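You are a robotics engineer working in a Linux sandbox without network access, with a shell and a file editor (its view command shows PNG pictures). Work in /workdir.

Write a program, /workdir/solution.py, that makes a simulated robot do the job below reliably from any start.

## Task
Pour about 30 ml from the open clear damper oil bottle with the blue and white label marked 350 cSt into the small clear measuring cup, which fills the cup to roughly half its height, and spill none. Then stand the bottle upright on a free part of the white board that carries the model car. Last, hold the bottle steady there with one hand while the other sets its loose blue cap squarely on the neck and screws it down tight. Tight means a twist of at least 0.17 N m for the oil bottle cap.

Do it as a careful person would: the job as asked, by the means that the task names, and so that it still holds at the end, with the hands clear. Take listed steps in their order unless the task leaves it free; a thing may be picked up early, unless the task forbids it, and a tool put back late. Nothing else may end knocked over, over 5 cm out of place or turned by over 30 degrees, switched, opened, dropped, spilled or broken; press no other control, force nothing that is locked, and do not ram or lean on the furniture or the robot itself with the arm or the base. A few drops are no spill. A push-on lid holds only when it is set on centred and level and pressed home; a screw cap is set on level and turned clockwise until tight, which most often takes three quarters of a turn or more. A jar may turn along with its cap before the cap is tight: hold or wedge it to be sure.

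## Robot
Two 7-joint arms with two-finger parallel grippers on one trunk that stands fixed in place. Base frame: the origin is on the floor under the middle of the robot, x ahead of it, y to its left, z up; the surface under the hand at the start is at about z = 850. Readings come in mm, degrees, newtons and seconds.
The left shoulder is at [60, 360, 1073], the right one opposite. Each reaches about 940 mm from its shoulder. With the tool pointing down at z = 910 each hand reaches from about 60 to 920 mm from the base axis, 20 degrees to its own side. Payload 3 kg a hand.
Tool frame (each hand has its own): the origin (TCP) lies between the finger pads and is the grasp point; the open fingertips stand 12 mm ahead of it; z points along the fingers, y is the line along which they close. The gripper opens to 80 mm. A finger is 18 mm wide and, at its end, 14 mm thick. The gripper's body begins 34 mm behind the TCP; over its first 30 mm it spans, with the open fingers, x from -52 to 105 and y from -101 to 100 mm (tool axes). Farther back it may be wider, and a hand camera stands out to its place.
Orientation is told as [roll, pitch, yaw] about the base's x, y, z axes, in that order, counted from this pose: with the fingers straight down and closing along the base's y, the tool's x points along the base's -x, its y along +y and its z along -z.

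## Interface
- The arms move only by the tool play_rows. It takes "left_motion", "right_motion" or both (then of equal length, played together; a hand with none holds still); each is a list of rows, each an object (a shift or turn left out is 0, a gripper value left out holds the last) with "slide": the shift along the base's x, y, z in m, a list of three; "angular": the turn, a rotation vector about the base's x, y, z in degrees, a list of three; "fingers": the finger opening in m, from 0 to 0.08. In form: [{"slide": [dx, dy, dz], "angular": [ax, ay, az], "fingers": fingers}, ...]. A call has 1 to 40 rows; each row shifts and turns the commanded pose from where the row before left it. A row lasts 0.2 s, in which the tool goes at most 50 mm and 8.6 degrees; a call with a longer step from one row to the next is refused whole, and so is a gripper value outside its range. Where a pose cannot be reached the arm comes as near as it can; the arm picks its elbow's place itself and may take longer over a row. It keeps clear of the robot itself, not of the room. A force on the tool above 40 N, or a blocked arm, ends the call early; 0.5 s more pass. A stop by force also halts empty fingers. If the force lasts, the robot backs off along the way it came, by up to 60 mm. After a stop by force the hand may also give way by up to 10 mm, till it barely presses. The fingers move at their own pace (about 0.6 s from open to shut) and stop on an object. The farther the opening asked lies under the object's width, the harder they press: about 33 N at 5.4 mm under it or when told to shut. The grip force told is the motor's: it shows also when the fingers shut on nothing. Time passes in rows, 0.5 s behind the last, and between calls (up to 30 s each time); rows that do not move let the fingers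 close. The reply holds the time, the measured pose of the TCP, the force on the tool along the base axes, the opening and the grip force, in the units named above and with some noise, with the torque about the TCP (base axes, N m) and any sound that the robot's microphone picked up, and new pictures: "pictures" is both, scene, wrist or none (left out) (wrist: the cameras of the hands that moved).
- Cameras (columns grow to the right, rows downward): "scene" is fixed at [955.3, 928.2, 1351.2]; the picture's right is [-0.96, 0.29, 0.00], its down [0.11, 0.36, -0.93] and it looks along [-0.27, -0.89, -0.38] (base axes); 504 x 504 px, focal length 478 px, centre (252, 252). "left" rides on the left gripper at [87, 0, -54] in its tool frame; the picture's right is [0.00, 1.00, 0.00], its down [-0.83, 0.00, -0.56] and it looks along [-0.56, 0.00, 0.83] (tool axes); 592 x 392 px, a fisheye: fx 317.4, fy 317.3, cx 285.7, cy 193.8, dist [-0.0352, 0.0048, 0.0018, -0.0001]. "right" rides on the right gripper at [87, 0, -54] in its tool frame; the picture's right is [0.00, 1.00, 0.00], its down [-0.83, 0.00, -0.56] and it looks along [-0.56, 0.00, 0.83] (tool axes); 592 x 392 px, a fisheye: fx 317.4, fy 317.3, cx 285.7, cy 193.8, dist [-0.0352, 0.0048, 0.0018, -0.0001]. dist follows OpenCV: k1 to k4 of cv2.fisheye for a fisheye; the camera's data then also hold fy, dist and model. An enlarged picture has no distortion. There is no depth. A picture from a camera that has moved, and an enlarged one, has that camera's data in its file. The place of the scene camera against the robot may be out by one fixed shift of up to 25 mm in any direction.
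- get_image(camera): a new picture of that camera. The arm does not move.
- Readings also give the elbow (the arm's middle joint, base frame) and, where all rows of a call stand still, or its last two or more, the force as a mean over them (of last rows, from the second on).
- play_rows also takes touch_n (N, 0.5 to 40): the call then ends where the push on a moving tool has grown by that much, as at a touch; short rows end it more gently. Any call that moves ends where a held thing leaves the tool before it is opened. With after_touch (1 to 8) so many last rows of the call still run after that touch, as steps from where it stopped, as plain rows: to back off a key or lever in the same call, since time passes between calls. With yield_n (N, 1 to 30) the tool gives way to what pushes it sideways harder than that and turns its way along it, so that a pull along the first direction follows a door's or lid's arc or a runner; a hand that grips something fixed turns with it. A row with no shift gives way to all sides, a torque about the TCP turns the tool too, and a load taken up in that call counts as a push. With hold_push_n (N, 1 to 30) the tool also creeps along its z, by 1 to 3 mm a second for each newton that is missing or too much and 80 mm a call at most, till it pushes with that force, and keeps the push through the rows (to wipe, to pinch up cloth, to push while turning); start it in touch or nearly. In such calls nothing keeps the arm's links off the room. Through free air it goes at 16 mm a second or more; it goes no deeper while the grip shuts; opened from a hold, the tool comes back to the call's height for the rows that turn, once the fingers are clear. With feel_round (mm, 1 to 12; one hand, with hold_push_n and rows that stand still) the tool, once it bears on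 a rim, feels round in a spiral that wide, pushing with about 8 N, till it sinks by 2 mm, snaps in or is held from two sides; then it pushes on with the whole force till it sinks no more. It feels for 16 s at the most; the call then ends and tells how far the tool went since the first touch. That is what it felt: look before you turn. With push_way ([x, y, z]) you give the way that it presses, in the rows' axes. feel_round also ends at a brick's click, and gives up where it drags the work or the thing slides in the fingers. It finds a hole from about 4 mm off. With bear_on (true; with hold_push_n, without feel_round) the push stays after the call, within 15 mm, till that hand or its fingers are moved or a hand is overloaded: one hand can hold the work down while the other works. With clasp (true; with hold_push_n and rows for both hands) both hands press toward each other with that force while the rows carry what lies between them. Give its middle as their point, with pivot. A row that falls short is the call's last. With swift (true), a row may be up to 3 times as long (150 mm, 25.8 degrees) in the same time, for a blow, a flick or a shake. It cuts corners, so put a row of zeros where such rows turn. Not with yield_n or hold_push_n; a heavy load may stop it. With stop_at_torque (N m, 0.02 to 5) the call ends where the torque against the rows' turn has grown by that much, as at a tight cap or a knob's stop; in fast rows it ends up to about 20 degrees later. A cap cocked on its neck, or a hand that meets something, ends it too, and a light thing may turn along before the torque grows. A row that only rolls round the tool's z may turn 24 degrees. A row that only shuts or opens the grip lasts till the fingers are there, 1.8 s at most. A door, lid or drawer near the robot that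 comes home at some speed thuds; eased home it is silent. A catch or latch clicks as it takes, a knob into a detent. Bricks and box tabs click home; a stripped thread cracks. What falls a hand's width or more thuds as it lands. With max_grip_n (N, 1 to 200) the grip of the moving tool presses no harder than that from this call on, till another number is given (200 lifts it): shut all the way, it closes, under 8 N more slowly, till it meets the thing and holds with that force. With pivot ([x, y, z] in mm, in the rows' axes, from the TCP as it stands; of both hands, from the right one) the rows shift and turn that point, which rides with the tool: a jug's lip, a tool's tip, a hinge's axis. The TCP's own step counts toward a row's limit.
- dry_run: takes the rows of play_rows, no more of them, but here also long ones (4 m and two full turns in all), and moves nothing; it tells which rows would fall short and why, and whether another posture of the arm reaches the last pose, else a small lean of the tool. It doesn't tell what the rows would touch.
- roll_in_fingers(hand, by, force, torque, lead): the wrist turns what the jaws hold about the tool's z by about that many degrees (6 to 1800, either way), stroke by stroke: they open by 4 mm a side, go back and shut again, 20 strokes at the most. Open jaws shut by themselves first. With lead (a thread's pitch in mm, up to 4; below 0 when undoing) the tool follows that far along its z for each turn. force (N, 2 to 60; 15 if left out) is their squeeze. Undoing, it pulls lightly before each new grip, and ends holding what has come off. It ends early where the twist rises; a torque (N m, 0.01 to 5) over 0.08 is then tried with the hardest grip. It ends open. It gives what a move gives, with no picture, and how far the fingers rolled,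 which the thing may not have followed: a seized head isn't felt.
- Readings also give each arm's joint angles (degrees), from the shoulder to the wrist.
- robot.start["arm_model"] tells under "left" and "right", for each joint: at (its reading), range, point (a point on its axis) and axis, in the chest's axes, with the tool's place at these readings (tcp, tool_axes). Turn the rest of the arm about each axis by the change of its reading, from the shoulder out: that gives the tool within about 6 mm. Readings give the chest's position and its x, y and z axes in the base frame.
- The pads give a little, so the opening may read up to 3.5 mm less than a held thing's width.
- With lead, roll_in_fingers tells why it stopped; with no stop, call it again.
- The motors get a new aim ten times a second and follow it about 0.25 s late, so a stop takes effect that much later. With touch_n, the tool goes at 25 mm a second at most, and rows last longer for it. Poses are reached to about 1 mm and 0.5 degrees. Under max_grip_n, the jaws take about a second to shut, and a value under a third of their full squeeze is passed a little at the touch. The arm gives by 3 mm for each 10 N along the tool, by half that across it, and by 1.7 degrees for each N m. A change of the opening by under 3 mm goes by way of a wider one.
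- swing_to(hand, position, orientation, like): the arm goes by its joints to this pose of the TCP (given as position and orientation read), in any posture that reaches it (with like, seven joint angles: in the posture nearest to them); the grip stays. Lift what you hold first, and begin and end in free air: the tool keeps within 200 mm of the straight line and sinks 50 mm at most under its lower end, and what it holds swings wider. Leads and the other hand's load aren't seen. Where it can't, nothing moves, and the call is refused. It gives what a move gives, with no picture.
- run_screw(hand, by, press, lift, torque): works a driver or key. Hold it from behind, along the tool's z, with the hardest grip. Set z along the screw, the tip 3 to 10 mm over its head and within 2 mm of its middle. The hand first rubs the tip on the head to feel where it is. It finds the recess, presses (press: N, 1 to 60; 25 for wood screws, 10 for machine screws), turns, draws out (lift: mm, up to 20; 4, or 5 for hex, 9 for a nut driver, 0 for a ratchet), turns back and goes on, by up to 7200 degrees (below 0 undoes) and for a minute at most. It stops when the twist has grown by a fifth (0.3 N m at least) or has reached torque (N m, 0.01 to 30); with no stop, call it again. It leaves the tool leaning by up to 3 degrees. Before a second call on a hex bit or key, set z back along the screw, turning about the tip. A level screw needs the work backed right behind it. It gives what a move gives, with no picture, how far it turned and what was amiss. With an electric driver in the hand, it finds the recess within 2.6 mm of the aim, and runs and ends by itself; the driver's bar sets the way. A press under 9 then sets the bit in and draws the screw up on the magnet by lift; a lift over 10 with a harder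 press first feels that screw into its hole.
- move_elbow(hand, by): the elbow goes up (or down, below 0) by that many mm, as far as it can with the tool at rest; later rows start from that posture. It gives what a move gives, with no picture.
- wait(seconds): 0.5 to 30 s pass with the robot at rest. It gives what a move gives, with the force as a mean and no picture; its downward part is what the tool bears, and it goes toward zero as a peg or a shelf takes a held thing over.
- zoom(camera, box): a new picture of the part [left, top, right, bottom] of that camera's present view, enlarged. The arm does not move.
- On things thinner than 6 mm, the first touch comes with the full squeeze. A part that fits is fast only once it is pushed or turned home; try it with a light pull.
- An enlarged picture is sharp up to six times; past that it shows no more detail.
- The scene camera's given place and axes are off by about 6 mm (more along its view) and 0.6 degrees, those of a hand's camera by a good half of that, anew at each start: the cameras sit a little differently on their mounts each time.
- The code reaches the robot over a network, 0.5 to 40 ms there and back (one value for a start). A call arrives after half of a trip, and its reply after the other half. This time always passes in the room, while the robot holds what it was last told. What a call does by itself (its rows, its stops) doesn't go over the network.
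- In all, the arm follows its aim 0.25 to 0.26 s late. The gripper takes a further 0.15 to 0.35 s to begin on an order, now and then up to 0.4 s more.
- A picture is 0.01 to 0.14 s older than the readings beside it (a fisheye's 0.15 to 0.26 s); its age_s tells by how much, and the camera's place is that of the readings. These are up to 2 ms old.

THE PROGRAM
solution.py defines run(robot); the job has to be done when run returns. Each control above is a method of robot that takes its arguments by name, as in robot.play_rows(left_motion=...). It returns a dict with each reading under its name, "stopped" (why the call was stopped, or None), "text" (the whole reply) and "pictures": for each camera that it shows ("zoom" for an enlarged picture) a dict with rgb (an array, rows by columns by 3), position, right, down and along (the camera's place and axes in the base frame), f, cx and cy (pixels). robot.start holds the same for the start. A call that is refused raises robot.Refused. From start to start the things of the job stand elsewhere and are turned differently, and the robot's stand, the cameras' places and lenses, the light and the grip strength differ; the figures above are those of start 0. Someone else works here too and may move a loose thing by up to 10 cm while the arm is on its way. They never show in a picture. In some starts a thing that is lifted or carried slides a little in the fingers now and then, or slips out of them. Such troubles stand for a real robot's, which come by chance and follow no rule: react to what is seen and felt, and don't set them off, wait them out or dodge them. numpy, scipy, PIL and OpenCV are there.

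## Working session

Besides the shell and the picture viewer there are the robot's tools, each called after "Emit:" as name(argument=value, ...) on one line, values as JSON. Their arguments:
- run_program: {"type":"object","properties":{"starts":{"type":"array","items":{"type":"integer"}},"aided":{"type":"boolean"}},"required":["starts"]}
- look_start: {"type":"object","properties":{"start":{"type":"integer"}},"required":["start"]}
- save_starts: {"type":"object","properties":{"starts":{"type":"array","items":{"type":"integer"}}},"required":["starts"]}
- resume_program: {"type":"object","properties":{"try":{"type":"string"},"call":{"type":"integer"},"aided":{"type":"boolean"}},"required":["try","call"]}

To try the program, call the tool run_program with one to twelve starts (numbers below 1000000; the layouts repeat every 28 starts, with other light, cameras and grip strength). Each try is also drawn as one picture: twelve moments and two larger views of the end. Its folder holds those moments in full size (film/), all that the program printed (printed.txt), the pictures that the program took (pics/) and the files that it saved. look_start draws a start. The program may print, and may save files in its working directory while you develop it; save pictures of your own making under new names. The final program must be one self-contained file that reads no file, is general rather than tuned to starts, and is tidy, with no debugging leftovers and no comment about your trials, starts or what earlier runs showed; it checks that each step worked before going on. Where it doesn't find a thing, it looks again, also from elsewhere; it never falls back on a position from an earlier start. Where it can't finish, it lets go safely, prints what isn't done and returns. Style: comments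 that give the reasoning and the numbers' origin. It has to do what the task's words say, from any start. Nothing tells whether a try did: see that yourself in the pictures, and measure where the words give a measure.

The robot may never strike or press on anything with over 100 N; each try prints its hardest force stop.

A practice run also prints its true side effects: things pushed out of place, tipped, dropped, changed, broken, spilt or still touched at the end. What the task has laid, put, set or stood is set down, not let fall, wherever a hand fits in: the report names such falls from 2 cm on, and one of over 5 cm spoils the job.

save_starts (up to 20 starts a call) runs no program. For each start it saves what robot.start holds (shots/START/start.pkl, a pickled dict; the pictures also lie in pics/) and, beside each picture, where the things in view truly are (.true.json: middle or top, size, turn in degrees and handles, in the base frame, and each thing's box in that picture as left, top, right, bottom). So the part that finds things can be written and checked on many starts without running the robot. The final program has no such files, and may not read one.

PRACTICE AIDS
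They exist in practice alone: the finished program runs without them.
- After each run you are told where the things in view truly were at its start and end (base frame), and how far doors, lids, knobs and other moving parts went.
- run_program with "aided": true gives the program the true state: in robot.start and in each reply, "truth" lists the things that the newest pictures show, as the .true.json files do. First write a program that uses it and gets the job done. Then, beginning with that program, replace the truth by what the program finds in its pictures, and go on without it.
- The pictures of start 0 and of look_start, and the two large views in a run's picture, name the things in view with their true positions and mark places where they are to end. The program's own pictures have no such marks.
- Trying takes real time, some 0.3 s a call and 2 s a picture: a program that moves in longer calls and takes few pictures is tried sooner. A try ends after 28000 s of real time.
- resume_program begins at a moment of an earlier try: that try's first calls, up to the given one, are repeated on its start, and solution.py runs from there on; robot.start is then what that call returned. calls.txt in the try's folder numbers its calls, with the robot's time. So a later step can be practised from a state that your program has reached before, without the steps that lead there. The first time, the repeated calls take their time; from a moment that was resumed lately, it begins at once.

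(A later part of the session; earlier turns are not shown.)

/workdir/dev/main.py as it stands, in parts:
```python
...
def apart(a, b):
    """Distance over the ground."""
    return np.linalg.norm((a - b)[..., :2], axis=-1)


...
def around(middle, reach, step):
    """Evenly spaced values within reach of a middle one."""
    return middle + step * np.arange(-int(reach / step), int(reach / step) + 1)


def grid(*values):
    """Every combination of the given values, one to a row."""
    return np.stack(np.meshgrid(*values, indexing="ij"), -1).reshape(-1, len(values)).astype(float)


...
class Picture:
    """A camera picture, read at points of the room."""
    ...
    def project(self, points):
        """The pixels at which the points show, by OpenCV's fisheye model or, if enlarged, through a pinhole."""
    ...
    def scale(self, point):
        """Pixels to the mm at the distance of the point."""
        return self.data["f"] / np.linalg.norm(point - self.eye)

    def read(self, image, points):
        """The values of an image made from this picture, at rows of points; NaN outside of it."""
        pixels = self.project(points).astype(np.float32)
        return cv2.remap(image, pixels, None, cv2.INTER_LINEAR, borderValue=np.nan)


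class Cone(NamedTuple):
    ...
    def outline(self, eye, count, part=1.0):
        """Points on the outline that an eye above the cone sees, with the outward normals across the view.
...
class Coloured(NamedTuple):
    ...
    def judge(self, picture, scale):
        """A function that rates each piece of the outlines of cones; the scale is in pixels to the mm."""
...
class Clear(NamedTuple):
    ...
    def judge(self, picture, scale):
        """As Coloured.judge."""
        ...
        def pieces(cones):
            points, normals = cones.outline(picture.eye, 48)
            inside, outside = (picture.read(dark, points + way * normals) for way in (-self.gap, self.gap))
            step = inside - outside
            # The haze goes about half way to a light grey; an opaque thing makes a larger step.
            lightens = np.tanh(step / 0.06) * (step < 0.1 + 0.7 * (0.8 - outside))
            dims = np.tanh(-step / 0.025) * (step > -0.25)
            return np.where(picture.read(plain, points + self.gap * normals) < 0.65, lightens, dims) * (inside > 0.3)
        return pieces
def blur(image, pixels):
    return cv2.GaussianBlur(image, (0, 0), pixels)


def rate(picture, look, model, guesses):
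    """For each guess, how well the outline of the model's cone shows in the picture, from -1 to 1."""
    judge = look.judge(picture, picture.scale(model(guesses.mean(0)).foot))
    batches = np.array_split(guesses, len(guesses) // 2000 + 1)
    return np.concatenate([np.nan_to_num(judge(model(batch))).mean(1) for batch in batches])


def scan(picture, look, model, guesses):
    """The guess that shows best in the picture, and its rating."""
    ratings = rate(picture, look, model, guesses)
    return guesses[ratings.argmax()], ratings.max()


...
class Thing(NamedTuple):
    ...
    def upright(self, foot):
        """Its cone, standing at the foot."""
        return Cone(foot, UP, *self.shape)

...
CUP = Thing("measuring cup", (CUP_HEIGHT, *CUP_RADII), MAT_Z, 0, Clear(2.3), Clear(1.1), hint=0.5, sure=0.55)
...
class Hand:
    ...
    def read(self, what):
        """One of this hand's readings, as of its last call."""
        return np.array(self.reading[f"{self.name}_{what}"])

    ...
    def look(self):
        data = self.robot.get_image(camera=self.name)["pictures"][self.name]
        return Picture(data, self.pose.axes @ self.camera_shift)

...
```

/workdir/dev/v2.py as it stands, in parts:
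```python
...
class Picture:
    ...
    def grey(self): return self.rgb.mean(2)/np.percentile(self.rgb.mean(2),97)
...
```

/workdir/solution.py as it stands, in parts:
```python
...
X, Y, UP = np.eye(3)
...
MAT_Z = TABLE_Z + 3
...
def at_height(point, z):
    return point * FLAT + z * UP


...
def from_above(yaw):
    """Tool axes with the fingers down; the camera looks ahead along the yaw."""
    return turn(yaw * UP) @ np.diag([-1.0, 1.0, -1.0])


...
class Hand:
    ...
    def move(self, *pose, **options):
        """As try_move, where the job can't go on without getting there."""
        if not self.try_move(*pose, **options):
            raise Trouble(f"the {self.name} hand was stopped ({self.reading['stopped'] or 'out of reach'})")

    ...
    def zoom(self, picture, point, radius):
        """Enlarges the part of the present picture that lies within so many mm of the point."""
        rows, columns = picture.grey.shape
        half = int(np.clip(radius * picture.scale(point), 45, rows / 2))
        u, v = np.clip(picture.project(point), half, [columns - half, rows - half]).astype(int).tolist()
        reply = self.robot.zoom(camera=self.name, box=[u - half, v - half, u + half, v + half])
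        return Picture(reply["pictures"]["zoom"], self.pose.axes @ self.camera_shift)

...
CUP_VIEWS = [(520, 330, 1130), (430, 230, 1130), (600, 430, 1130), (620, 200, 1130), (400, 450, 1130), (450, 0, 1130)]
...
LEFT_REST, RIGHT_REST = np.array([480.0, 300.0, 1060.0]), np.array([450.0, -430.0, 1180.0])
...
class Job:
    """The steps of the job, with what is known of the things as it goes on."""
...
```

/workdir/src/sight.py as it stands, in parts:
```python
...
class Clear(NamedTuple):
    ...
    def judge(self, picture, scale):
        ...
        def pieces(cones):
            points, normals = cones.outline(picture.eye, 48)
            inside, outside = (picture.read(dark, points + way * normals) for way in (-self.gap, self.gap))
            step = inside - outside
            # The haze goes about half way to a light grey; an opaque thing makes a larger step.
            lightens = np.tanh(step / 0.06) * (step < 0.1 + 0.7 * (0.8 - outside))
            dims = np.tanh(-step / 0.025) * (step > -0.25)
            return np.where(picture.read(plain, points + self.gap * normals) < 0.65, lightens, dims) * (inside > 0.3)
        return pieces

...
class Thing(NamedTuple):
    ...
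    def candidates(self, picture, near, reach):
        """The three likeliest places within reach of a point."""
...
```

```bash
cd /workdir && python - <<'E'
from PIL import Image, ImageDraw
import os
W=Image.new('RGB',(1500,1240))
for r,d in enumerate(['runs/031_start863','runs/031_start867']):
    P=sorted(f for f in os.listdir(d+'/pics') if f.endswith('.png') and not f.startswith('000'))[:7]
    for k,(a,b) in enumerate([(0,4),(4,7)]):
        x=0
        for f in P[a:b]:
            im=Image.open(d+'/pics/'+f).convert('RGB'); h=310; im=im.resize((int(im.width*h/im.height),h),Image.LANCZOS)
            ImageDraw.Draw(im).text((4,4),d[-3:]+' '+f,fill=(255,0,0)); W.paste(im,(x,(2*r+k)*310)); x+=im.width
W.save('view/cupmiss.png')
E
ls dev; cat mk.sh
```

```text
ax.py
base.py
cal.py
cal2.py
cmpcup.py
dg.py
ds.py
e1.py
e10.py
e2.py
e3.py
e4.py
e5.py
e6.py
e7.py
e8.py
e9.py
ed.py
faults.py
faults0.py
hook.py
kin.py
lk.py
lsp.py
m.py
main.py
main_old.py
mkf.py
mont.py
offs.pkl
reach.py
rel.py
res.py
s1.py
s2.py
sh.py
side.py
slips.py
sp.py
t1.py
t2.py
t3.py
t4.py
t5.py
t6.py
t7.py
t8.py
t9.py
tab.py
u1.py
u2.py
u3.py
u4.py
u5.py
u6.py
v2.py
ver.py
vis.py
#!/bin/bash
# mk.sh [dev files...]: builds solution.py; with no argument, the final program
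cd /workdir; cat src/head.py src/sight.py src/hand.py src/job.py > dev/main.py; cp dev/main.py solution.py
for f in "$@"; do cat dev/$f.py >> solution.py; done
python -c "import ast;ast.parse(open('solution.py').read())"
```

View /workdir/view/cupmiss.png

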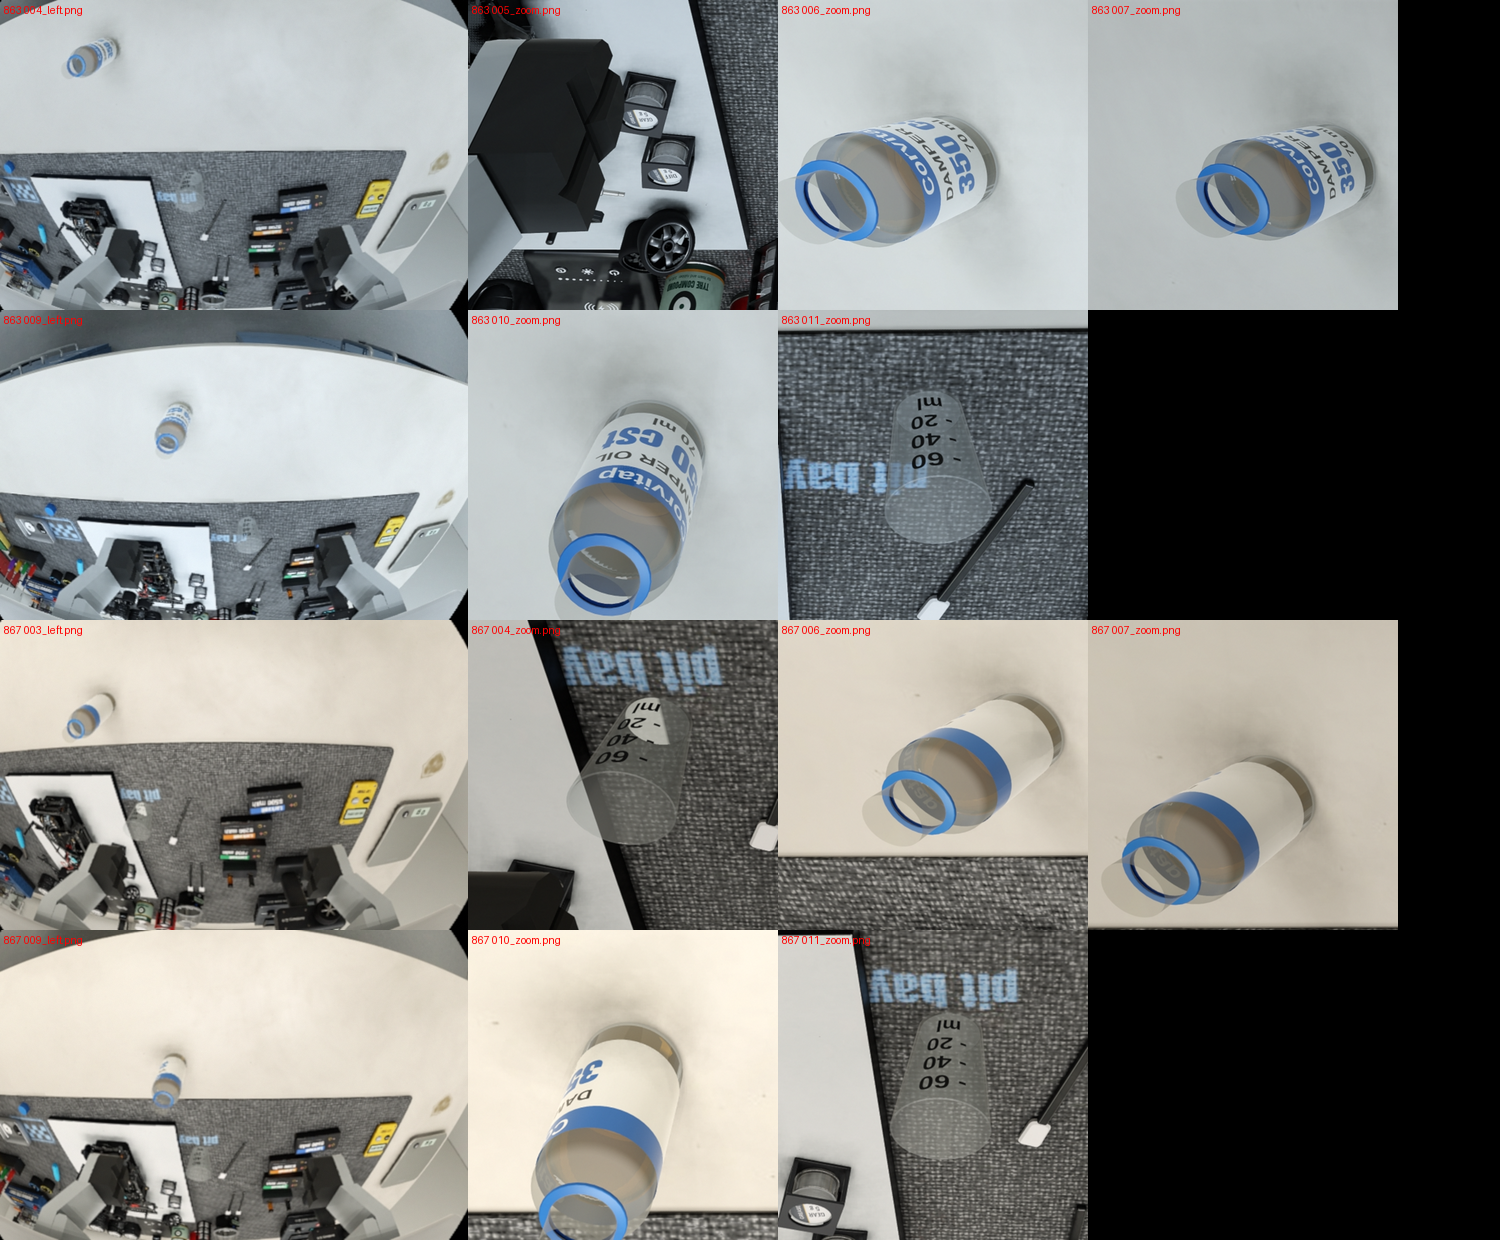

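```bash
cd /workdir && cat dev/base.py | head -60; cat dev/cmpcup.py | head -50; ls runs/031_start863; cat runs/031_start863/pics/005_zoom.json; ls runs | cut -d_ -f1 | uniq -c
```

```text
import numpy as np, cv2, pickle, time, warnings
warnings.simplefilter('ignore')
from scipy.spatial.transform import Rotation as Rot
np.set_printoptions(precision=1,suppress=True,linewidth=200)
R0=np.diag([-1.,1,-1])
def rv(v): return Rot.from_rotvec(np.radians(v)).as_matrix()
def rpy2R(o): return Rot.from_euler('xyz',o,degrees=True).as_matrix()@R0
def R2rpy(R): return Rot.from_matrix(R@R0).as_euler('xyz',degrees=True)
def side(yaw,tilt=0):
    y,t=np.radians([yaw,tilt])
    z=np.array([np.cos(y)*np.cos(t),np.sin(y)*np.cos(t),-np.sin(t)])
    x=np.array([np.cos(y)*np.sin(t),np.sin(y)*np.sin(t),np.cos(t)])
    return np.c_[x,np.cross(z,x),z]
def top(yaw): return rv([0,0,yaw])@R0
def rod(a,t):
    K=np.array([[0,-a[2],a[1]],[a[2],0,-a[0]],[-a[1],a[0],0]])
    return np.eye(3)+np.sin(t)*K+(1-np.cos(t))*K@K
class Arm:
    def __init__(s,start,hand):
        m=start['arm_model'][hand]; c=np.array(start['chest position'])
        s.q0=np.array(m['at']); s.rng=np.array(m['range'])
        s.P=np.array(m['point'])+c; s.A=np.array(m['axis']); s.A/=np.linalg.norm(s.A,axis=1)[:,None]
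        s.tcp=np.array(m['tcp'])+c; s.R=np.array(m['tool_axes']).T
    def fk(s,q):
        R=np.eye(3); t=np.zeros(3); P=[];A=[]
        for i in range(7):
            P.append(R@s.P[i]+t); A.append(R@s.A[i])
            r=rod(s.A[i],np.radians(q[i]-s.q0[i]))
            t=t+R@(s.P[i]-r@s.P[i]); R=R@r
        return R@s.tcp+t,R@s.R,np.array(P),np.array(A)
    def ik(s,p,R,q,it=100,margin=3):
        q=np.array(q,float)
        for k in range(it):
            pp,RR,P,A=s.fk(q)
            e=np.r_[(p-pp)/300,Rot.from_matrix(R@RR.T).as_rotvec()]
            if np.linalg.norm(e)<1e-3: return q,True
            J=np.r_[np.cross(A,pp-P).T/300,A.T]
            dq=J.T@np.linalg.solve(J@J.T+1e-3*np.eye(6),e)
            dq*=min(1,0.3/np.abs(dq).max())
            q=np.clip(q+np.degrees(dq),s.rng[:,0]+margin,s.rng[:,1]-margin)
        return q,False
class Bot:
    def __init__(s,robot):
        s.r=robot; s.last=dict(robot.start); s.n=0; s.cmd={h:s.pose(h) for h in ('left','right')}
    def call(s,name,show=True,**k):
        try: r=getattr(s.r,name)(**k)
        except s.r.Refused as e:
            print('REFUSED',name,e); return None
        s.n+=1
        if 'left_position' in r: s.last=r
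        if name=='play_rows':
            for h in ('left','right'):
                if h+'_motion' in k:
                    p,R=s.cmd[h]
                    for row in k[h+'_motion']:
                        p=p+1000*np.array(row.get('slide',[0,0,0])); R=rv(row.get('angular',[0,0,0]))@R
                    s.cmd[h]=s.pose(h) if (r['stopped'] or 'out of reach' in r['text'] or 'hold_push_n' in k or 'pivot' in k) else (p,R)
        elif name=='swing_to': s.cmd[k['hand']]=(np.array(k['position'],float),rpy2R(k['orientation']))
        elif name=='roll_in_fingers': s.cmd[k['hand']]=s.pose(k['hand'])
        if show:
import sys,glob,pickle,numpy as np,cv2
sys.path.insert(0,'/workdir/dev')
import main as s, main_old as o
for d in [d for g in sys.argv[1:] for d in sorted(glob.glob('/workdir/runs/'+g))]:
    S=pickle.load(open(d+'/looks.pkl','rb')); out=[]
    for e in S:
        if 'cup' in e['truth'] and e['h']=='left' and (e['n']<6 or 'see_cup_ahead' in e['who'] or 'look_into_cup<bring' in e['who']) and 'see_bottle' not in e['who']:
            data={**e['data'],'rgb':cv2.imdecode(e['data']['rgb'],1)}; c=np.r_[e['truth']['cup']['centre'][:2],853]
            r=[]
            for m in o,s:
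                p=m.Picture(data,e['pose'][1]@e['shift']); look=m.CUP.close_look if e['kind']=='zoom' else m.CUP.far_look
                r.append(m.rate(p,look,m.CUP.upright,m.grid(m.around(c[0],9,1),m.around(c[1],9,1),[853])).max())
            out.append('%.2f>%.2f'%tuple(r))
    print(d.split('/')[-1],*out)
calls.txt
film
film.png
pics
printed.txt
solution.py
{"position": [435.0, 329.2, 1185.1], "right": [0.0001, 1.0, 0.0011], "down": [0.8271, -0.0007, 0.562], "along": [0.562, 0.0009, -0.8271], "f": 1451.3, "cx": 821.3, "cy": -410.0, "age_s": 0.211}      1 003
      1 004
      1 005
      1 006
      1 007
      1 008
      1 009
      1 010
      1 011
      1 012
      4 013
      1 014
      1 015
     12 016
      6 017
      1 018
      6 019
      8 020
      4 021
      5 022
      1 023
     10 024
      1 025
      1 026
      4 027
     10 028
     10 029
      9 030
      9 031
```

```bash
cd /workdir && ls shots | tr '\n' ' '; cat > dev/cupmargin.py <<'E'
import sys,glob,json,os,re,numpy as np
from PIL import Image
from multiprocessing import Pool
sys.path.insert(0,'/workdir/dev')
import main as s
def truth():
    T={}
    for d in glob.glob('/workdir/shots/*'):
        n=int(os.path.basename(d))
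        for f in glob.glob(d+'/**/*.true.json',recursive=True):
            J=json.load(open(f)); J=J if isinstance(J,list) else J.get('things',J)
            for t in J:
                if t.get('name')=='measuring cup': T[n%28]=np.array(t.get('centre',t.get('middle')))
    return T
T=truth()
def load(d,f):
    data=json.load(open(f'{d}/pics/{f[:-4]}.json')); data['rgb']=np.array(Image.open(f'{d}/pics/{f}').convert('RGB')); return s.Picture(data)
def one(d):
    n=int(d.split('start')[-1]); c=np.r_[T[n%28][:2],853]
    C=[l.split()[3] for l in open(d+'/calls.txt') if l.strip()]
    P=sorted(f for f in os.listdir(d+'/pics') if f.endswith('.png') and not f.startswith('000'))
    out=[]; cand=[]
    for f in P:
        p=load(d,f)
        if 'zoom' not in f:
            if abs(p.eye[2]-1184)>12: break
            G=s.grid(s.around(c[0],15,1.5),s.around(c[1],15,1.5),[853])
            near=np.array([p.eye[0]+187,p.eye[1],853])
            step=s.CUP.far_look.gap*1.3
            pl=s.grid(s.around(near[0],400,step),s.around(near[1],400,step),[853]); R=s.rate(p,s.CUP.far_look,s.CUP.upright,pl)
            cand=[]; r0=R[s.apart(pl,c)<15].max(); o=R[s.apart(pl,c)>30].max()
            for _ in range(3):
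                b=pl[R.argmax()]; cand.append(b); R[s.apart(pl,b)<25]=-1
            out.append('| far cup %.2f other %.2f'%(r0,o))
        else:
            b=cand.pop(0); G=s.grid(s.around(b[0],10,1),s.around(b[1],10,1),[853])
            out.append(('CUP' if s.apart(b,c)<20 else 'x')+' %.2f'%s.rate(p,s.CUP.close_look,s.CUP.upright,G).max())
    return f'{n} L{n%28} {c[:2]} '+' '.join(out)
if __name__=='__main__':
    print(len(T))
    D=[d for g in sys.argv[1:] for d in sorted(glob.glob('/workdir/runs/'+g))]
    with Pool(4) as p:
        for l in p.map(one,D): print(l)
E
nproc; f=$(ls shots/0/pics/*.true.json | head -1); head -c 600 $f; echo; python dev/cupmargin.py '028*' '029*' '030*' '031*'
```

```text
0 1 10 11 12 13 14 15 16 17 18 19 2 20 21 22 23 24 25 26 27 3 4 5 6 7 8 9 2
{"time_s": 0.0, "things": [{"name": "damper oil bottle", "centre": [539.0, -17.0, 905.0], "size": [37.0, 37.0, 110.0], "yaw": -8.0, "tilt": 0, "foot_top_z": [850.0, 960.0], "box": [89, 61, 146, 105]}, {"name": "measuring cup", "centre": [693.0, 359.0, 882.0], "size": [48.0, 47.0, 58.0], "yaw": -15.0, "tilt": 0, "foot_top_z": [853.0, 911.0], "box": [369, 153, 405, 197]}, {"name": "set-up board", "centre": [908.0, 50.0, 860.0], "size": [295.0, 419.0, 14.0], "yaw": -90.0, "tilt": 0, "foot_top_z": [853.0, 867.0], "box": [109, 166, 282, 323]}, {"name": "oil bottle cap", "centre": [680.0, -170.0, 86
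28
567 L7 [623. 231.] | far cup 0.74 other 0.51 CUP 0.78
568 L8 [660. 360.] | far cup 0.87 other 0.59 CUP 0.84
569 L9 [656. 329.] | far cup 0.72 other 0.57 CUP 0.65
570 L10 [663. 388.] | far cup 0.90 other 0.72 CUP 0.97
571 L11 [652. 371.] | far cup 0.91 other 0.55 CUP 0.98
573 L13 [628. 402.] | far cup 0.95 other 0.50 CUP 0.98
576 L16 [689. 328.] | far cup 0.84 other 0.55 CUP 0.93
580 L20 [624. 383.] | far cup 0.93 other 0.57 CUP 0.95
582 L22 [649. 292.] | far cup 0.82 other 0.68 CUP 0.82
583 L23 [702. 271.] | far cup 0.68 other 0.66 CUP 0.84
840 L0 [693. 359.] | far cup 0.91 other 0.61 CUP 0.95
841 L1 [681. 371.] | far cup 0.89 other 0.58 CUP 0.95
842 L2 [628. 481.] | far cup 0.88 other 0.52 CUP 0.88
843 L3 [640. 337.] | far cup 0.89 other 0.61 CUP 0.89
844 L4 [663. 309.] | far cup 0.80 other 0.57 CUP 0.89
845 L5 [641. 339.] | far cup 0.93 other 0.61 CUP 0.94
846 L6 [574. 459.] | far cup 0.92 other 0.57 CUP 0.97
864 L24 [628. 373.] | far cup 0.91 other 0.55 CUP 0.96
865 L25 [648. 236.] | far cup 0.80 other 0.71 CUP 0.73
866 L26 [641. 255.] | far cup 0.78 other 0.64 CUP 0.89
847 L7 [623. 231.] | far cup 0.82 other 0.51 CUP 0.79
848 L8 [660. 360.] | far cup 0.94 other 0.47 CUP 0.90
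849 L9 [656. 329.] | far cup 0.81 other 0.52 CUP 0.69
850 L10 [663. 388.] | far cup 0.94 other 0.68 CUP 0.97
851 L11 [652. 371.] | far cup 0.90 other 0.52 CUP 0.97
852 L12 [675. 265.] | far cup 0.75 other 0.64 CUP 0.83
853 L13 [628. 402.] | far cup 0.93 other 0.54 CUP 0.98
854 L14 [581. 384.] | far cup 0.94 other 0.65 CUP 0.98
855 L15 [698. 354.] | far cup 0.78 other 0.61 CUP 0.75
856 L16 [689. 328.] | far cup 0.82 other 0.53 CUP 0.89
857 L17 [633. 371.] | far cup 0.90 other 0.52 CUP 0.97
858 L18 [624. 410.] | far cup 0.94 other 0.59 CUP 0.96
859 L19 [675. 313.] | far cup 0.74 other 0.64 CUP 0.79
860 L20 [624. 383.] | far cup 0.85 other 0.57 CUP 0.87
861 L21 [616. 248.] | far cup 0.83 other 0.53 CUP 0.88
862 L22 [649. 292.] | far cup 0.75 other 0.71 CUP 0.84
863 L23 [702. 271.] | far cup 0.60 other 0.60 x 0.40 CUP 0.00 x 0.41 | far cup 0.76 other 0.79 x 0.52 CUP 0.83
867 L27 [733. 187.] | far cup 0.77 other 0.61 CUP 0.53 x 0.35 x 0.41 | far cup 0.71 other 0.72 x 0.45 CUP 0.88
```

```bash
cd /workdir && cat > dev/cupmargin2.py <<'E'
import sys,glob,json,os,re,numpy as np
from multiprocessing import Pool
sys.path.insert(0,'/workdir/dev')
import main as s
from cupmargin import T,load
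def one(d):
    n=int(d.split('start')[-1]); c=np.r_[T[n%28][:2],853]
    C=[l.split() for l in open(d+'/calls.txt') if l.strip()]
    seq=''.join({'play_rows':'p','get_image':'i','zoom':'z','wait':'w','swing_to':'S'}[c[3]] for c in C)
    P=sorted(f for f in os.listdir(d+'/pics') if f.endswith('.png') and not f.startswith('000'))
    idx=[k for k,c in enumerate(seq) if c in 'iz']; at=dict(zip(idx,P))
    end=seq.index('pwiiz'); out=[]
    # the bottle's first enlargement, rated as a cup
    k=seq.index('pizpizpS')-1; p=load(d,at[k])
    ray=np.array([(p.grey.shape[1]/2-p.data['cx'])/p.data['f'],(p.grey.shape[0]/2-p.data['cy'])/p.data['f'],1])@p.axes
    b=p.eye+ray*(882-p.eye[2])/ray[2]
    out.append('bottle as cup %.2f'%s.rate(p,s.CUP.close_look,s.CUP.upright,s.grid(s.around(b[0],40,1.3),s.around(b[1],30,1.3),[853])).max())
    for name,k in ('ahead far',end-7),('ahead close',end-6),('under lip',end-1):
        p=load(d,at[k]); look=s.CUP.far_look if 'far' in name else s.CUP.close_look
        out.append(name+' %.2f'%max(s.rate(p,look,s.CUP.upright,s.grid(s.around(c[0],14,1),s.around(c[1],14,1),[z])).max() for z in (847,853,859)))
    return f'{n} L{n%28} '+' | '.join(out)
if __name__=='__main__':
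    D=[d for g in sys.argv[1:] for d in sorted(glob.glob('/workdir/runs/'+g))]
    with Pool(2) as p:
        for l in p.map(one,D): print(l)
E
python dev/cupmargin2.py '028*' '029*' '030*' '031*'
```

```text
567 L7 bottle as cup 0.38 | ahead far 0.93 | ahead close 0.96 | under lip 0.63
568 L8 bottle as cup 0.50 | ahead far 0.96 | ahead close 0.87 | under lip 0.96
569 L9 bottle as cup 0.57 | ahead far 0.83 | ahead close 0.78 | under lip 0.84
570 L10 bottle as cup 0.35 | ahead far 0.93 | ahead close 0.97 | under lip 0.86
571 L11 bottle as cup 0.47 | ahead far 0.96 | ahead close 0.96 | under lip 0.91
573 L13 bottle as cup 0.56 | ahead far 0.98 | ahead close 0.96 | under lip 0.86
576 L16 bottle as cup 0.32 | ahead far 0.94 | ahead close 0.88 | under lip 0.87
580 L20 bottle as cup 0.44 | ahead far 0.95 | ahead close 0.98 | under lip 0.86
582 L22 bottle as cup 0.36 | ahead far 0.96 | ahead close 0.98 | under lip 0.95
583 L23 bottle as cup 0.54 | ahead far 0.86 | ahead close 0.81 | under lip 0.98
840 L0 bottle as cup 0.40 | ahead far 0.97 | ahead close 0.97 | under lip 0.81
841 L1 bottle as cup 0.33 | ahead far 0.94 | ahead close 0.98 | under lip 0.78
842 L2 bottle as cup 0.55 | ahead far 0.98 | ahead close 0.91 | under lip 0.77
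843 L3 bottle as cup 0.39 | ahead far 0.96 | ahead close 0.97 | under lip 0.79
844 L4 bottle as cup 0.40 | ahead far 0.90 | ahead close 0.92 | under lip 0.85
845 L5 bottle as cup 0.52 | ahead far 0.96 | ahead close 0.93 | under lip 0.84
846 L6 bottle as cup 0.50 | ahead far 0.98 | ahead close 0.98 | under lip 0.84
864 L24 bottle as cup 0.41 | ahead far 0.94 | ahead close 0.97 | under lip 0.89
865 L25 bottle as cup 0.45 | ahead far 0.92 | ahead close 0.91 | under lip 0.91
866 L26 bottle as cup 0.38 | ahead far 0.95 | ahead close 0.96 | under lip 0.66
847 L7 bottle as cup 0.35 | ahead far 0.96 | ahead close 0.97 | under lip 0.82
848 L8 bottle as cup 0.51 | ahead far 0.98 | ahead close 0.90 | under lip 0.91
849 L9 bottle as cup 0.62 | ahead far 0.91 | ahead close 0.79 | under lip 0.96
850 L10 bottle as cup 0.34 | ahead far 0.94 | ahead close 0.97 | under lip 0.92
851 L11 bottle as cup 0.50 | ahead far 0.97 | ahead close 0.98 | under lip 0.99
852 L12 bottle as cup 0.42 | ahead far 0.92 | ahead close 0.97 | under lip 0.83
853 L13 bottle as cup 0.51 | ahead far 0.97 | ahead close 0.95 | under lip 0.74
854 L14 bottle as cup 0.31 | ahead far 0.98 | ahead close 0.99 | under lip 0.70
855 L15 bottle as cup 0.60 | ahead far 0.93 | ahead close 0.86 | under lip 0.92
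856 L16 bottle as cup 0.33 | ahead far 0.95 | ahead close 0.87 | under lip 0.93
857 L17 bottle as cup 0.41 | ahead far 0.96 | ahead close 0.95 | under lip 0.83
858 L18 bottle as cup 0.48 | ahead far 0.97 | ahead close 0.97 | under lip 0.99
859 L19 bottle as cup 0.38 | ahead far 0.89 | ahead close 0.88 | under lip 0.79
860 L20 bottle as cup 0.39 | ahead far 0.91 | ahead close 0.66 | under lip 0.54
861 L21 bottle as cup 0.34 | ahead far 0.94 | ahead close 0.76 | under lip 0.91
862 L22 bottle as cup 0.38 | ahead far 0.96 | ahead close 0.98 | under lip 0.81
863 L23 bottle as cup 0.51 | ahead far 0.90 | ahead close 0.81 | under lip 0.95
867 L27 bottle as cup 0.36 | ahead far 0.92 | ahead close 0.86 | under lip 0.89
```

```bash
cd /workdir && cat > dev/cupm3.py <<'E'
import sys,glob,json,os,numpy as np,cv2
from PIL import Image, ImageDraw
sys.path.insert(0,'/workdir/dev')
import main as s
from cupmargin import T,load
items=[('028_start569',1),('030_start849',1),('030_start855',1),('029_start865',1),('031_start867',1),('031_start863',6),('031_start859',1),('028_start567',1)]
W=Image.new('RGB',(1600,800))
for i,(r,k) in enumerate(items):
    d='runs/'+r; n=int(r.split('start')[-1]); c=np.r_[T[n%28][:2],853]
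    P=sorted(f for f in os.listdir(d+'/pics') if f.endswith('.png') and not f.startswith('000'))
    p=load(d,P[k]); G=s.grid(s.around(c[0],14,1),s.around(c[1],14,1),[853]); look=s.CUP.close_look
    b,rt=s.scan(p,look,s.CUP.upright,G); out=[]
    for g in 0.7,0.85,1,1.2:
        q=s.Picture({**p.data,'rgb':np.clip(p.data['rgb']*g,0,255).astype(np.uint8)}); out.append('%.2f'%s.rate(q,look,s.CUP.upright,G).max())
    cone=s.CUP.upright(b[None]); pc=look.judge(p,p.scale(b))(cone)[0]; pts,nm=cone.outline(p.eye,48)
    disc=cv2.getStructuringElement(cv2.MORPH_ELLIPSE,(max(int(4*p.scale(b)),4)|1,)*2); dark=s.blur(cv2.morphologyEx(p.grey,cv2.MORPH_OPEN,disc),p.scale(b)*.55)
    ins=p.read(dark,pts-1.1*nm)[0]; ou=p.read(dark,pts+1.1*nm)[0]
    print(r,*out,'inside',np.percentile(ins,[10,50]).round(2),'outside',np.percentile(ou,[10,50]).round(2),'white %.2f'%p.white)
    im=Image.fromarray(p.data['rgb']); D=ImageDraw.Draw(im)
    for (u,v),x in zip(p.project(pts[0]),pc): D.ellipse([u-3,v-3,u+3,v+3],fill=(0,255,0) if x>.6 else (255,255,0) if x>.05 else (255,0,0) if x<-.05 else (0,0,255))
    D.text((4,4),r+' %.2f'%rt,fill=(255,0,0)); W.paste(im.resize((400,400)),(400*(i%4),400*(i//4)))
W.save('view/cupm3.png')
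E
python dev/cupm3.py
```

```text
028_start569 0.62 0.65 0.66 0.66 inside [0.23 0.56] outside [0.37 0.42] white 0.76
030_start849 0.68 0.70 0.69 0.68 inside [0.15 0.59] outside [0.37 0.43] white 0.83
030_start855 0.71 0.73 0.75 0.76 inside [0.22 0.55] outside [0.33 0.42] white 0.73
029_start865 0.14 0.67 0.75 0.76 inside [0.19 0.37] outside [0.16 0.27] white 0.84
031_start867 0.21 0.24 0.54 0.80 inside [0.27 0.32] outside [0.13 0.25] white 0.75
031_start863 0.00 0.46 0.83 0.90 inside [0.32 0.35] outside [0.22 0.25] white 0.72
031_start859 0.74 0.78 0.81 0.81 inside [0.39 0.5 ] outside [0.33 0.37] white 0.90
028_start567 0.71 0.75 0.79 0.80 inside [0.46 0.56] outside [0.31 0.44] white 0.96
```

View /workdir/view/cupm3.png

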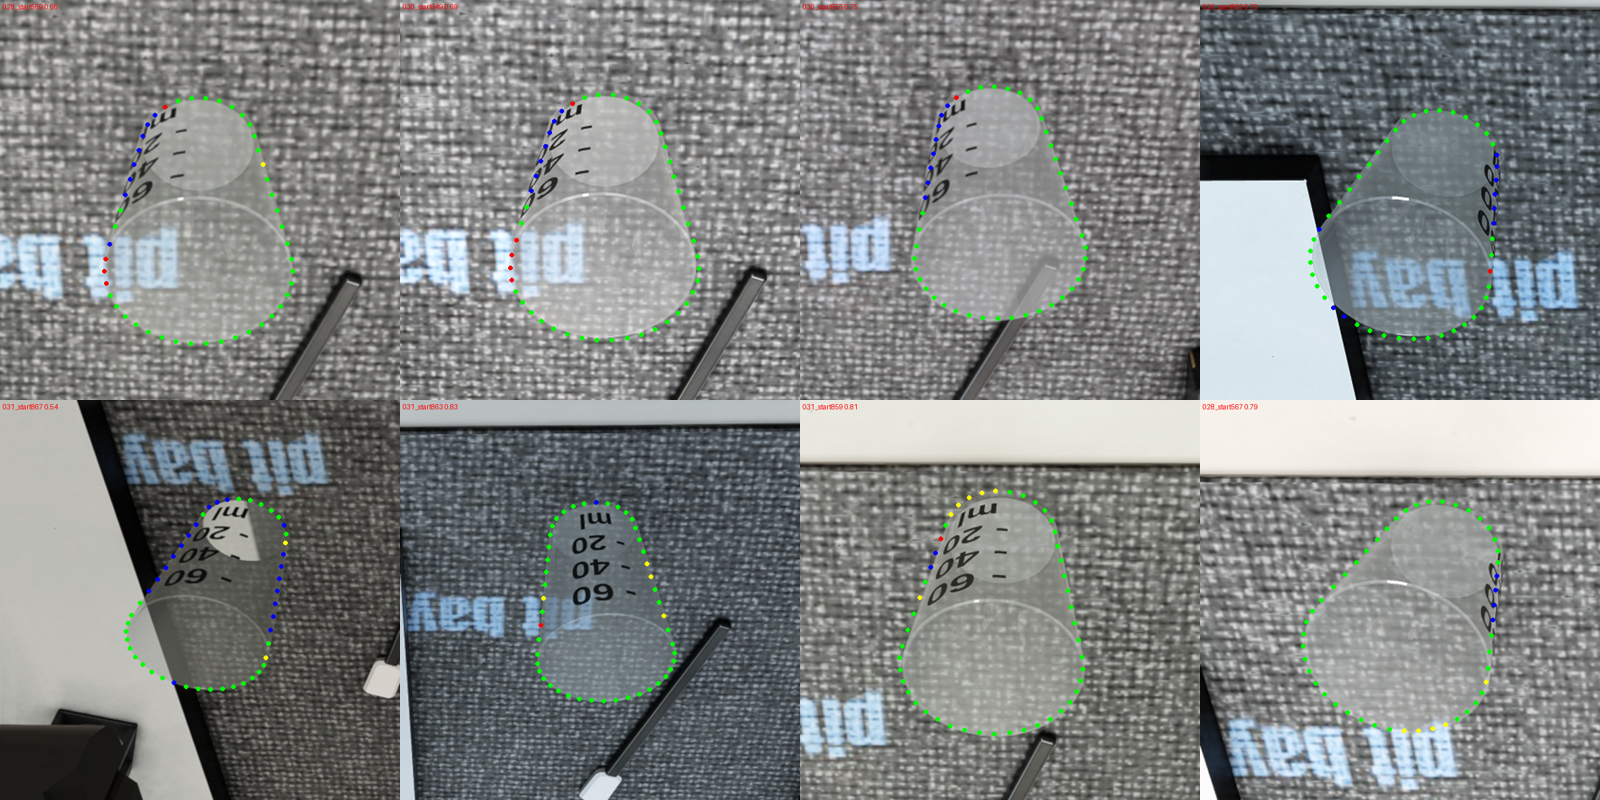

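```bash
cd /workdir && cat > dev/cupm4.py <<'E'
import sys,glob,json,os,numpy as np,cv2,types
from multiprocessing import Pool
sys.path.insert(0,'/workdir/dev')
from cupmargin import T
from PIL import Image
src=open('/workdir/dev/main.py').read()
V={}
for name,rep in (('0.30','0.3'),('.33w','0.33 * picture.white'),('.28w','0.28 * picture.white'),('0.20','0.2')):
    m=types.ModuleType('m'); sys.modules['m']=m; assert '(inside > 0.3)' in src
    exec(src.replace('(inside > 0.3)',f'(inside > {rep})'),m.__dict__); V[name]=m
def load(s,d,f,g):
    data=json.load(open(f'{d}/pics/{f[:-4]}.json')); data['rgb']=np.clip(np.array(Image.open(f'{d}/pics/{f}').convert('RGB'))*g,0,255).astype(np.uint8); return s.Picture(data)
def one(d):
    n=int(d.split('start')[-1]); c=np.r_[T[n%28][:2],853]
    C=[l.split() for l in open(d+'/calls.txt') if l.strip()]
    seq=''.join({'play_rows':'p','get_image':'i','zoom':'z','wait':'w','swing_to':'S'}[c[3]] for c in C)
    P=sorted(f for f in os.listdir(d+'/pics') if f.endswith('.png') and not f.startswith('000'))
    at=dict(zip([k for k,c in enumerate(seq) if c in 'iz'],P)); end=seq.index('pwiiz'); kb=seq.index('pizpizpS')-1
    out={}
    for name,s in V.items():
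        for g in 0.75,1.0:
            p=load(s,d,P[0],g); step=3
            pl=s.grid(s.around(620,400,step),s.around(330,400,step),[853]); R=s.rate(p,s.CUP.far_look,s.CUP.upright,pl)
            o=[R[s.apart(pl,c)<15].max(),R[s.apart(pl,c)>30].max()]
            G=s.grid(s.around(c[0],14,1),s.around(c[1],14,1),[853])
            kc=[k for k in at if k<kb and seq[k]=='z'][-1]
            for k in kc,end-6,end-1: o.append(s.rate(load(s,d,at[k],g),s.CUP.close_look,s.CUP.upright,G).max())
            p=load(s,d,at[kb],g)
            ray=np.array([(p.grey.shape[1]/2-p.data['cx'])/p.data['f'],(p.grey.shape[0]/2-p.data['cy'])/p.data['f'],1])@p.axes
            b=p.eye+ray*(882-p.eye[2])/ray[2]
            o.append(s.rate(p,s.CUP.close_look,s.CUP.upright,s.grid(s.around(b[0],40,1.3),s.around(b[1],30,1.3),[853])).max())
            out[name,g]=o
    return out
if __name__=='__main__':
    D=[d for g in sys.argv[1:] for d in sorted(glob.glob('/workdir/runs/'+g))]
    with Pool(2) as p: R=p.map(one,D)
    for key in R[0]:
        A=np.array([r[key] for r in R]); f=lambda a:' '.join('%.2f'%x for x in a)
        print(key,'far cup low',f(np.sort(A[:,0])[:3]),'| cup not first',int((A[:,1]>A[:,0]).sum()),'| close low',f(np.sort(A[:,2])[:3]),'| ahead low',f(np.sort(A[:,3])[:3]),'| lip low',f(np.sort(A[:,4])[:3]),'| bottle high',f(np.sort(A[:,5])[-3:]))
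E
time python dev/cupm4.py '028*' '029*' '030*' '031*'
```

```text
('0.30', 0.75) far cup low 0.50 0.59 0.62 | cup not first 4 | close low 0.16 0.29 0.35 | ahead low 0.24 0.27 0.30 | lip low 0.21 0.25 0.38 | bottle high 0.51 0.56 0.57
('0.30', 1.0) far cup low 0.61 0.67 0.72 | cup not first 0 | close low 0.66 0.69 0.75 | ahead low 0.44 0.70 0.73 | lip low 0.40 0.41 0.43 | bottle high 0.57 0.60 0.62
('.33w', 0.75) far cup low 0.52 0.59 0.62 | cup not first 4 | close low 0.62 0.67 0.71 | ahead low 0.45 0.68 0.71 | lip low 0.40 0.43 0.44 | bottle high 0.56 0.56 0.59
('.33w', 1.0) far cup low 0.61 0.67 0.72 | cup not first 1 | close low 0.65 0.69 0.74 | ahead low 0.44 0.70 0.73 | lip low 0.40 0.41 0.43 | bottle high 0.57 0.60 0.62
('.28w', 0.75) far cup low 0.52 0.59 0.62 | cup not first 4 | close low 0.61 0.67 0.70 | ahead low 0.45 0.70 0.71 | lip low 0.40 0.43 0.44 | bottle high 0.56 0.57 0.60
('.28w', 1.0) far cup low 0.61 0.67 0.72 | cup not first 1 | close low 0.62 0.68 0.69 | ahead low 0.44 0.70 0.73 | lip low 0.40 0.41 0.43 | bottle high 0.56 0.60 0.62
('0.20', 0.75) far cup low 0.52 0.59 0.62 | cup not first 4 | close low 0.61 0.67 0.70 | ahead low 0.45 0.70 0.71 | lip low 0.40 0.43 0.44 | bottle high 0.56 0.57 0.60
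('0.20', 1.0) far cup low 0.61 0.67 0.72 | cup not first 1 | close low 0.62 0.68 0.68 | ahead low 0.44 0.70 0.71 | lip low 0.40 0.41 0.43 | bottle high 0.56 0.59 0.62
real	3m16.985s
user	5m58.346s
sys	0m16.753s
```

```bash
cd /workdir && cp solution.py dev/final_b1c9.py && python - <<'E'
p='src/sight.py'; t=open(p).read()
old="""            return np.where(picture.read(plain, points + self.gap * normals) < 0.65, lightens, dims) * (inside > 0.3)
"""
new="""            on_white = picture.read(plain, points + self.gap * normals) > 0.65
            # Even on the mat, the haze is at least a third as bright as the table.
            return np.where(on_white, dims, lightens) * (inside > picture.white / 3)
"""
assert old in t; open(p,'w').write(t.replace(old,new))
E
cat > dev/survey.py <<'E'


def run(robot):
    job = Job(robot); L = job.left
    job.right.move(RIGHT_REST, from_above(0))
    cup = None
    rows = []
    for v in CUP_VIEWS:
        L.move(np.array(v, float), from_above(0))
        reply = robot.get_image(camera="left")
        for t in reply.get("truth") or []:
            if isinstance(t, dict) and t.get("name") == "measuring cup":
                cup = np.array(t["centre"])
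        pic = Picture(reply["pictures"]["left"])
        row = []
        for place in CUP.candidates(pic, at_height(L.aim.position + 100 * X, MAT_Z), 400):
            z = L.zoom(pic, place + 29 * UP, 46)
            f, r = scan(z, CUP.close_look, CUP.upright, grid(around(place[0], 10, 1), around(place[1], 10, 1), [MAT_Z]))
            row.append("(%d,%d) %.2f" % (f[0], f[1], r))
        print(v[:2], *row)
E
./mk.sh survey; grep -n "on_white" solution.py
```

```text
216:            on_white = picture.read(plain, points + self.gap * normals) > 0.65
218:            return np.where(on_white, dims, lightens) * (inside > picture.white / 3)
```

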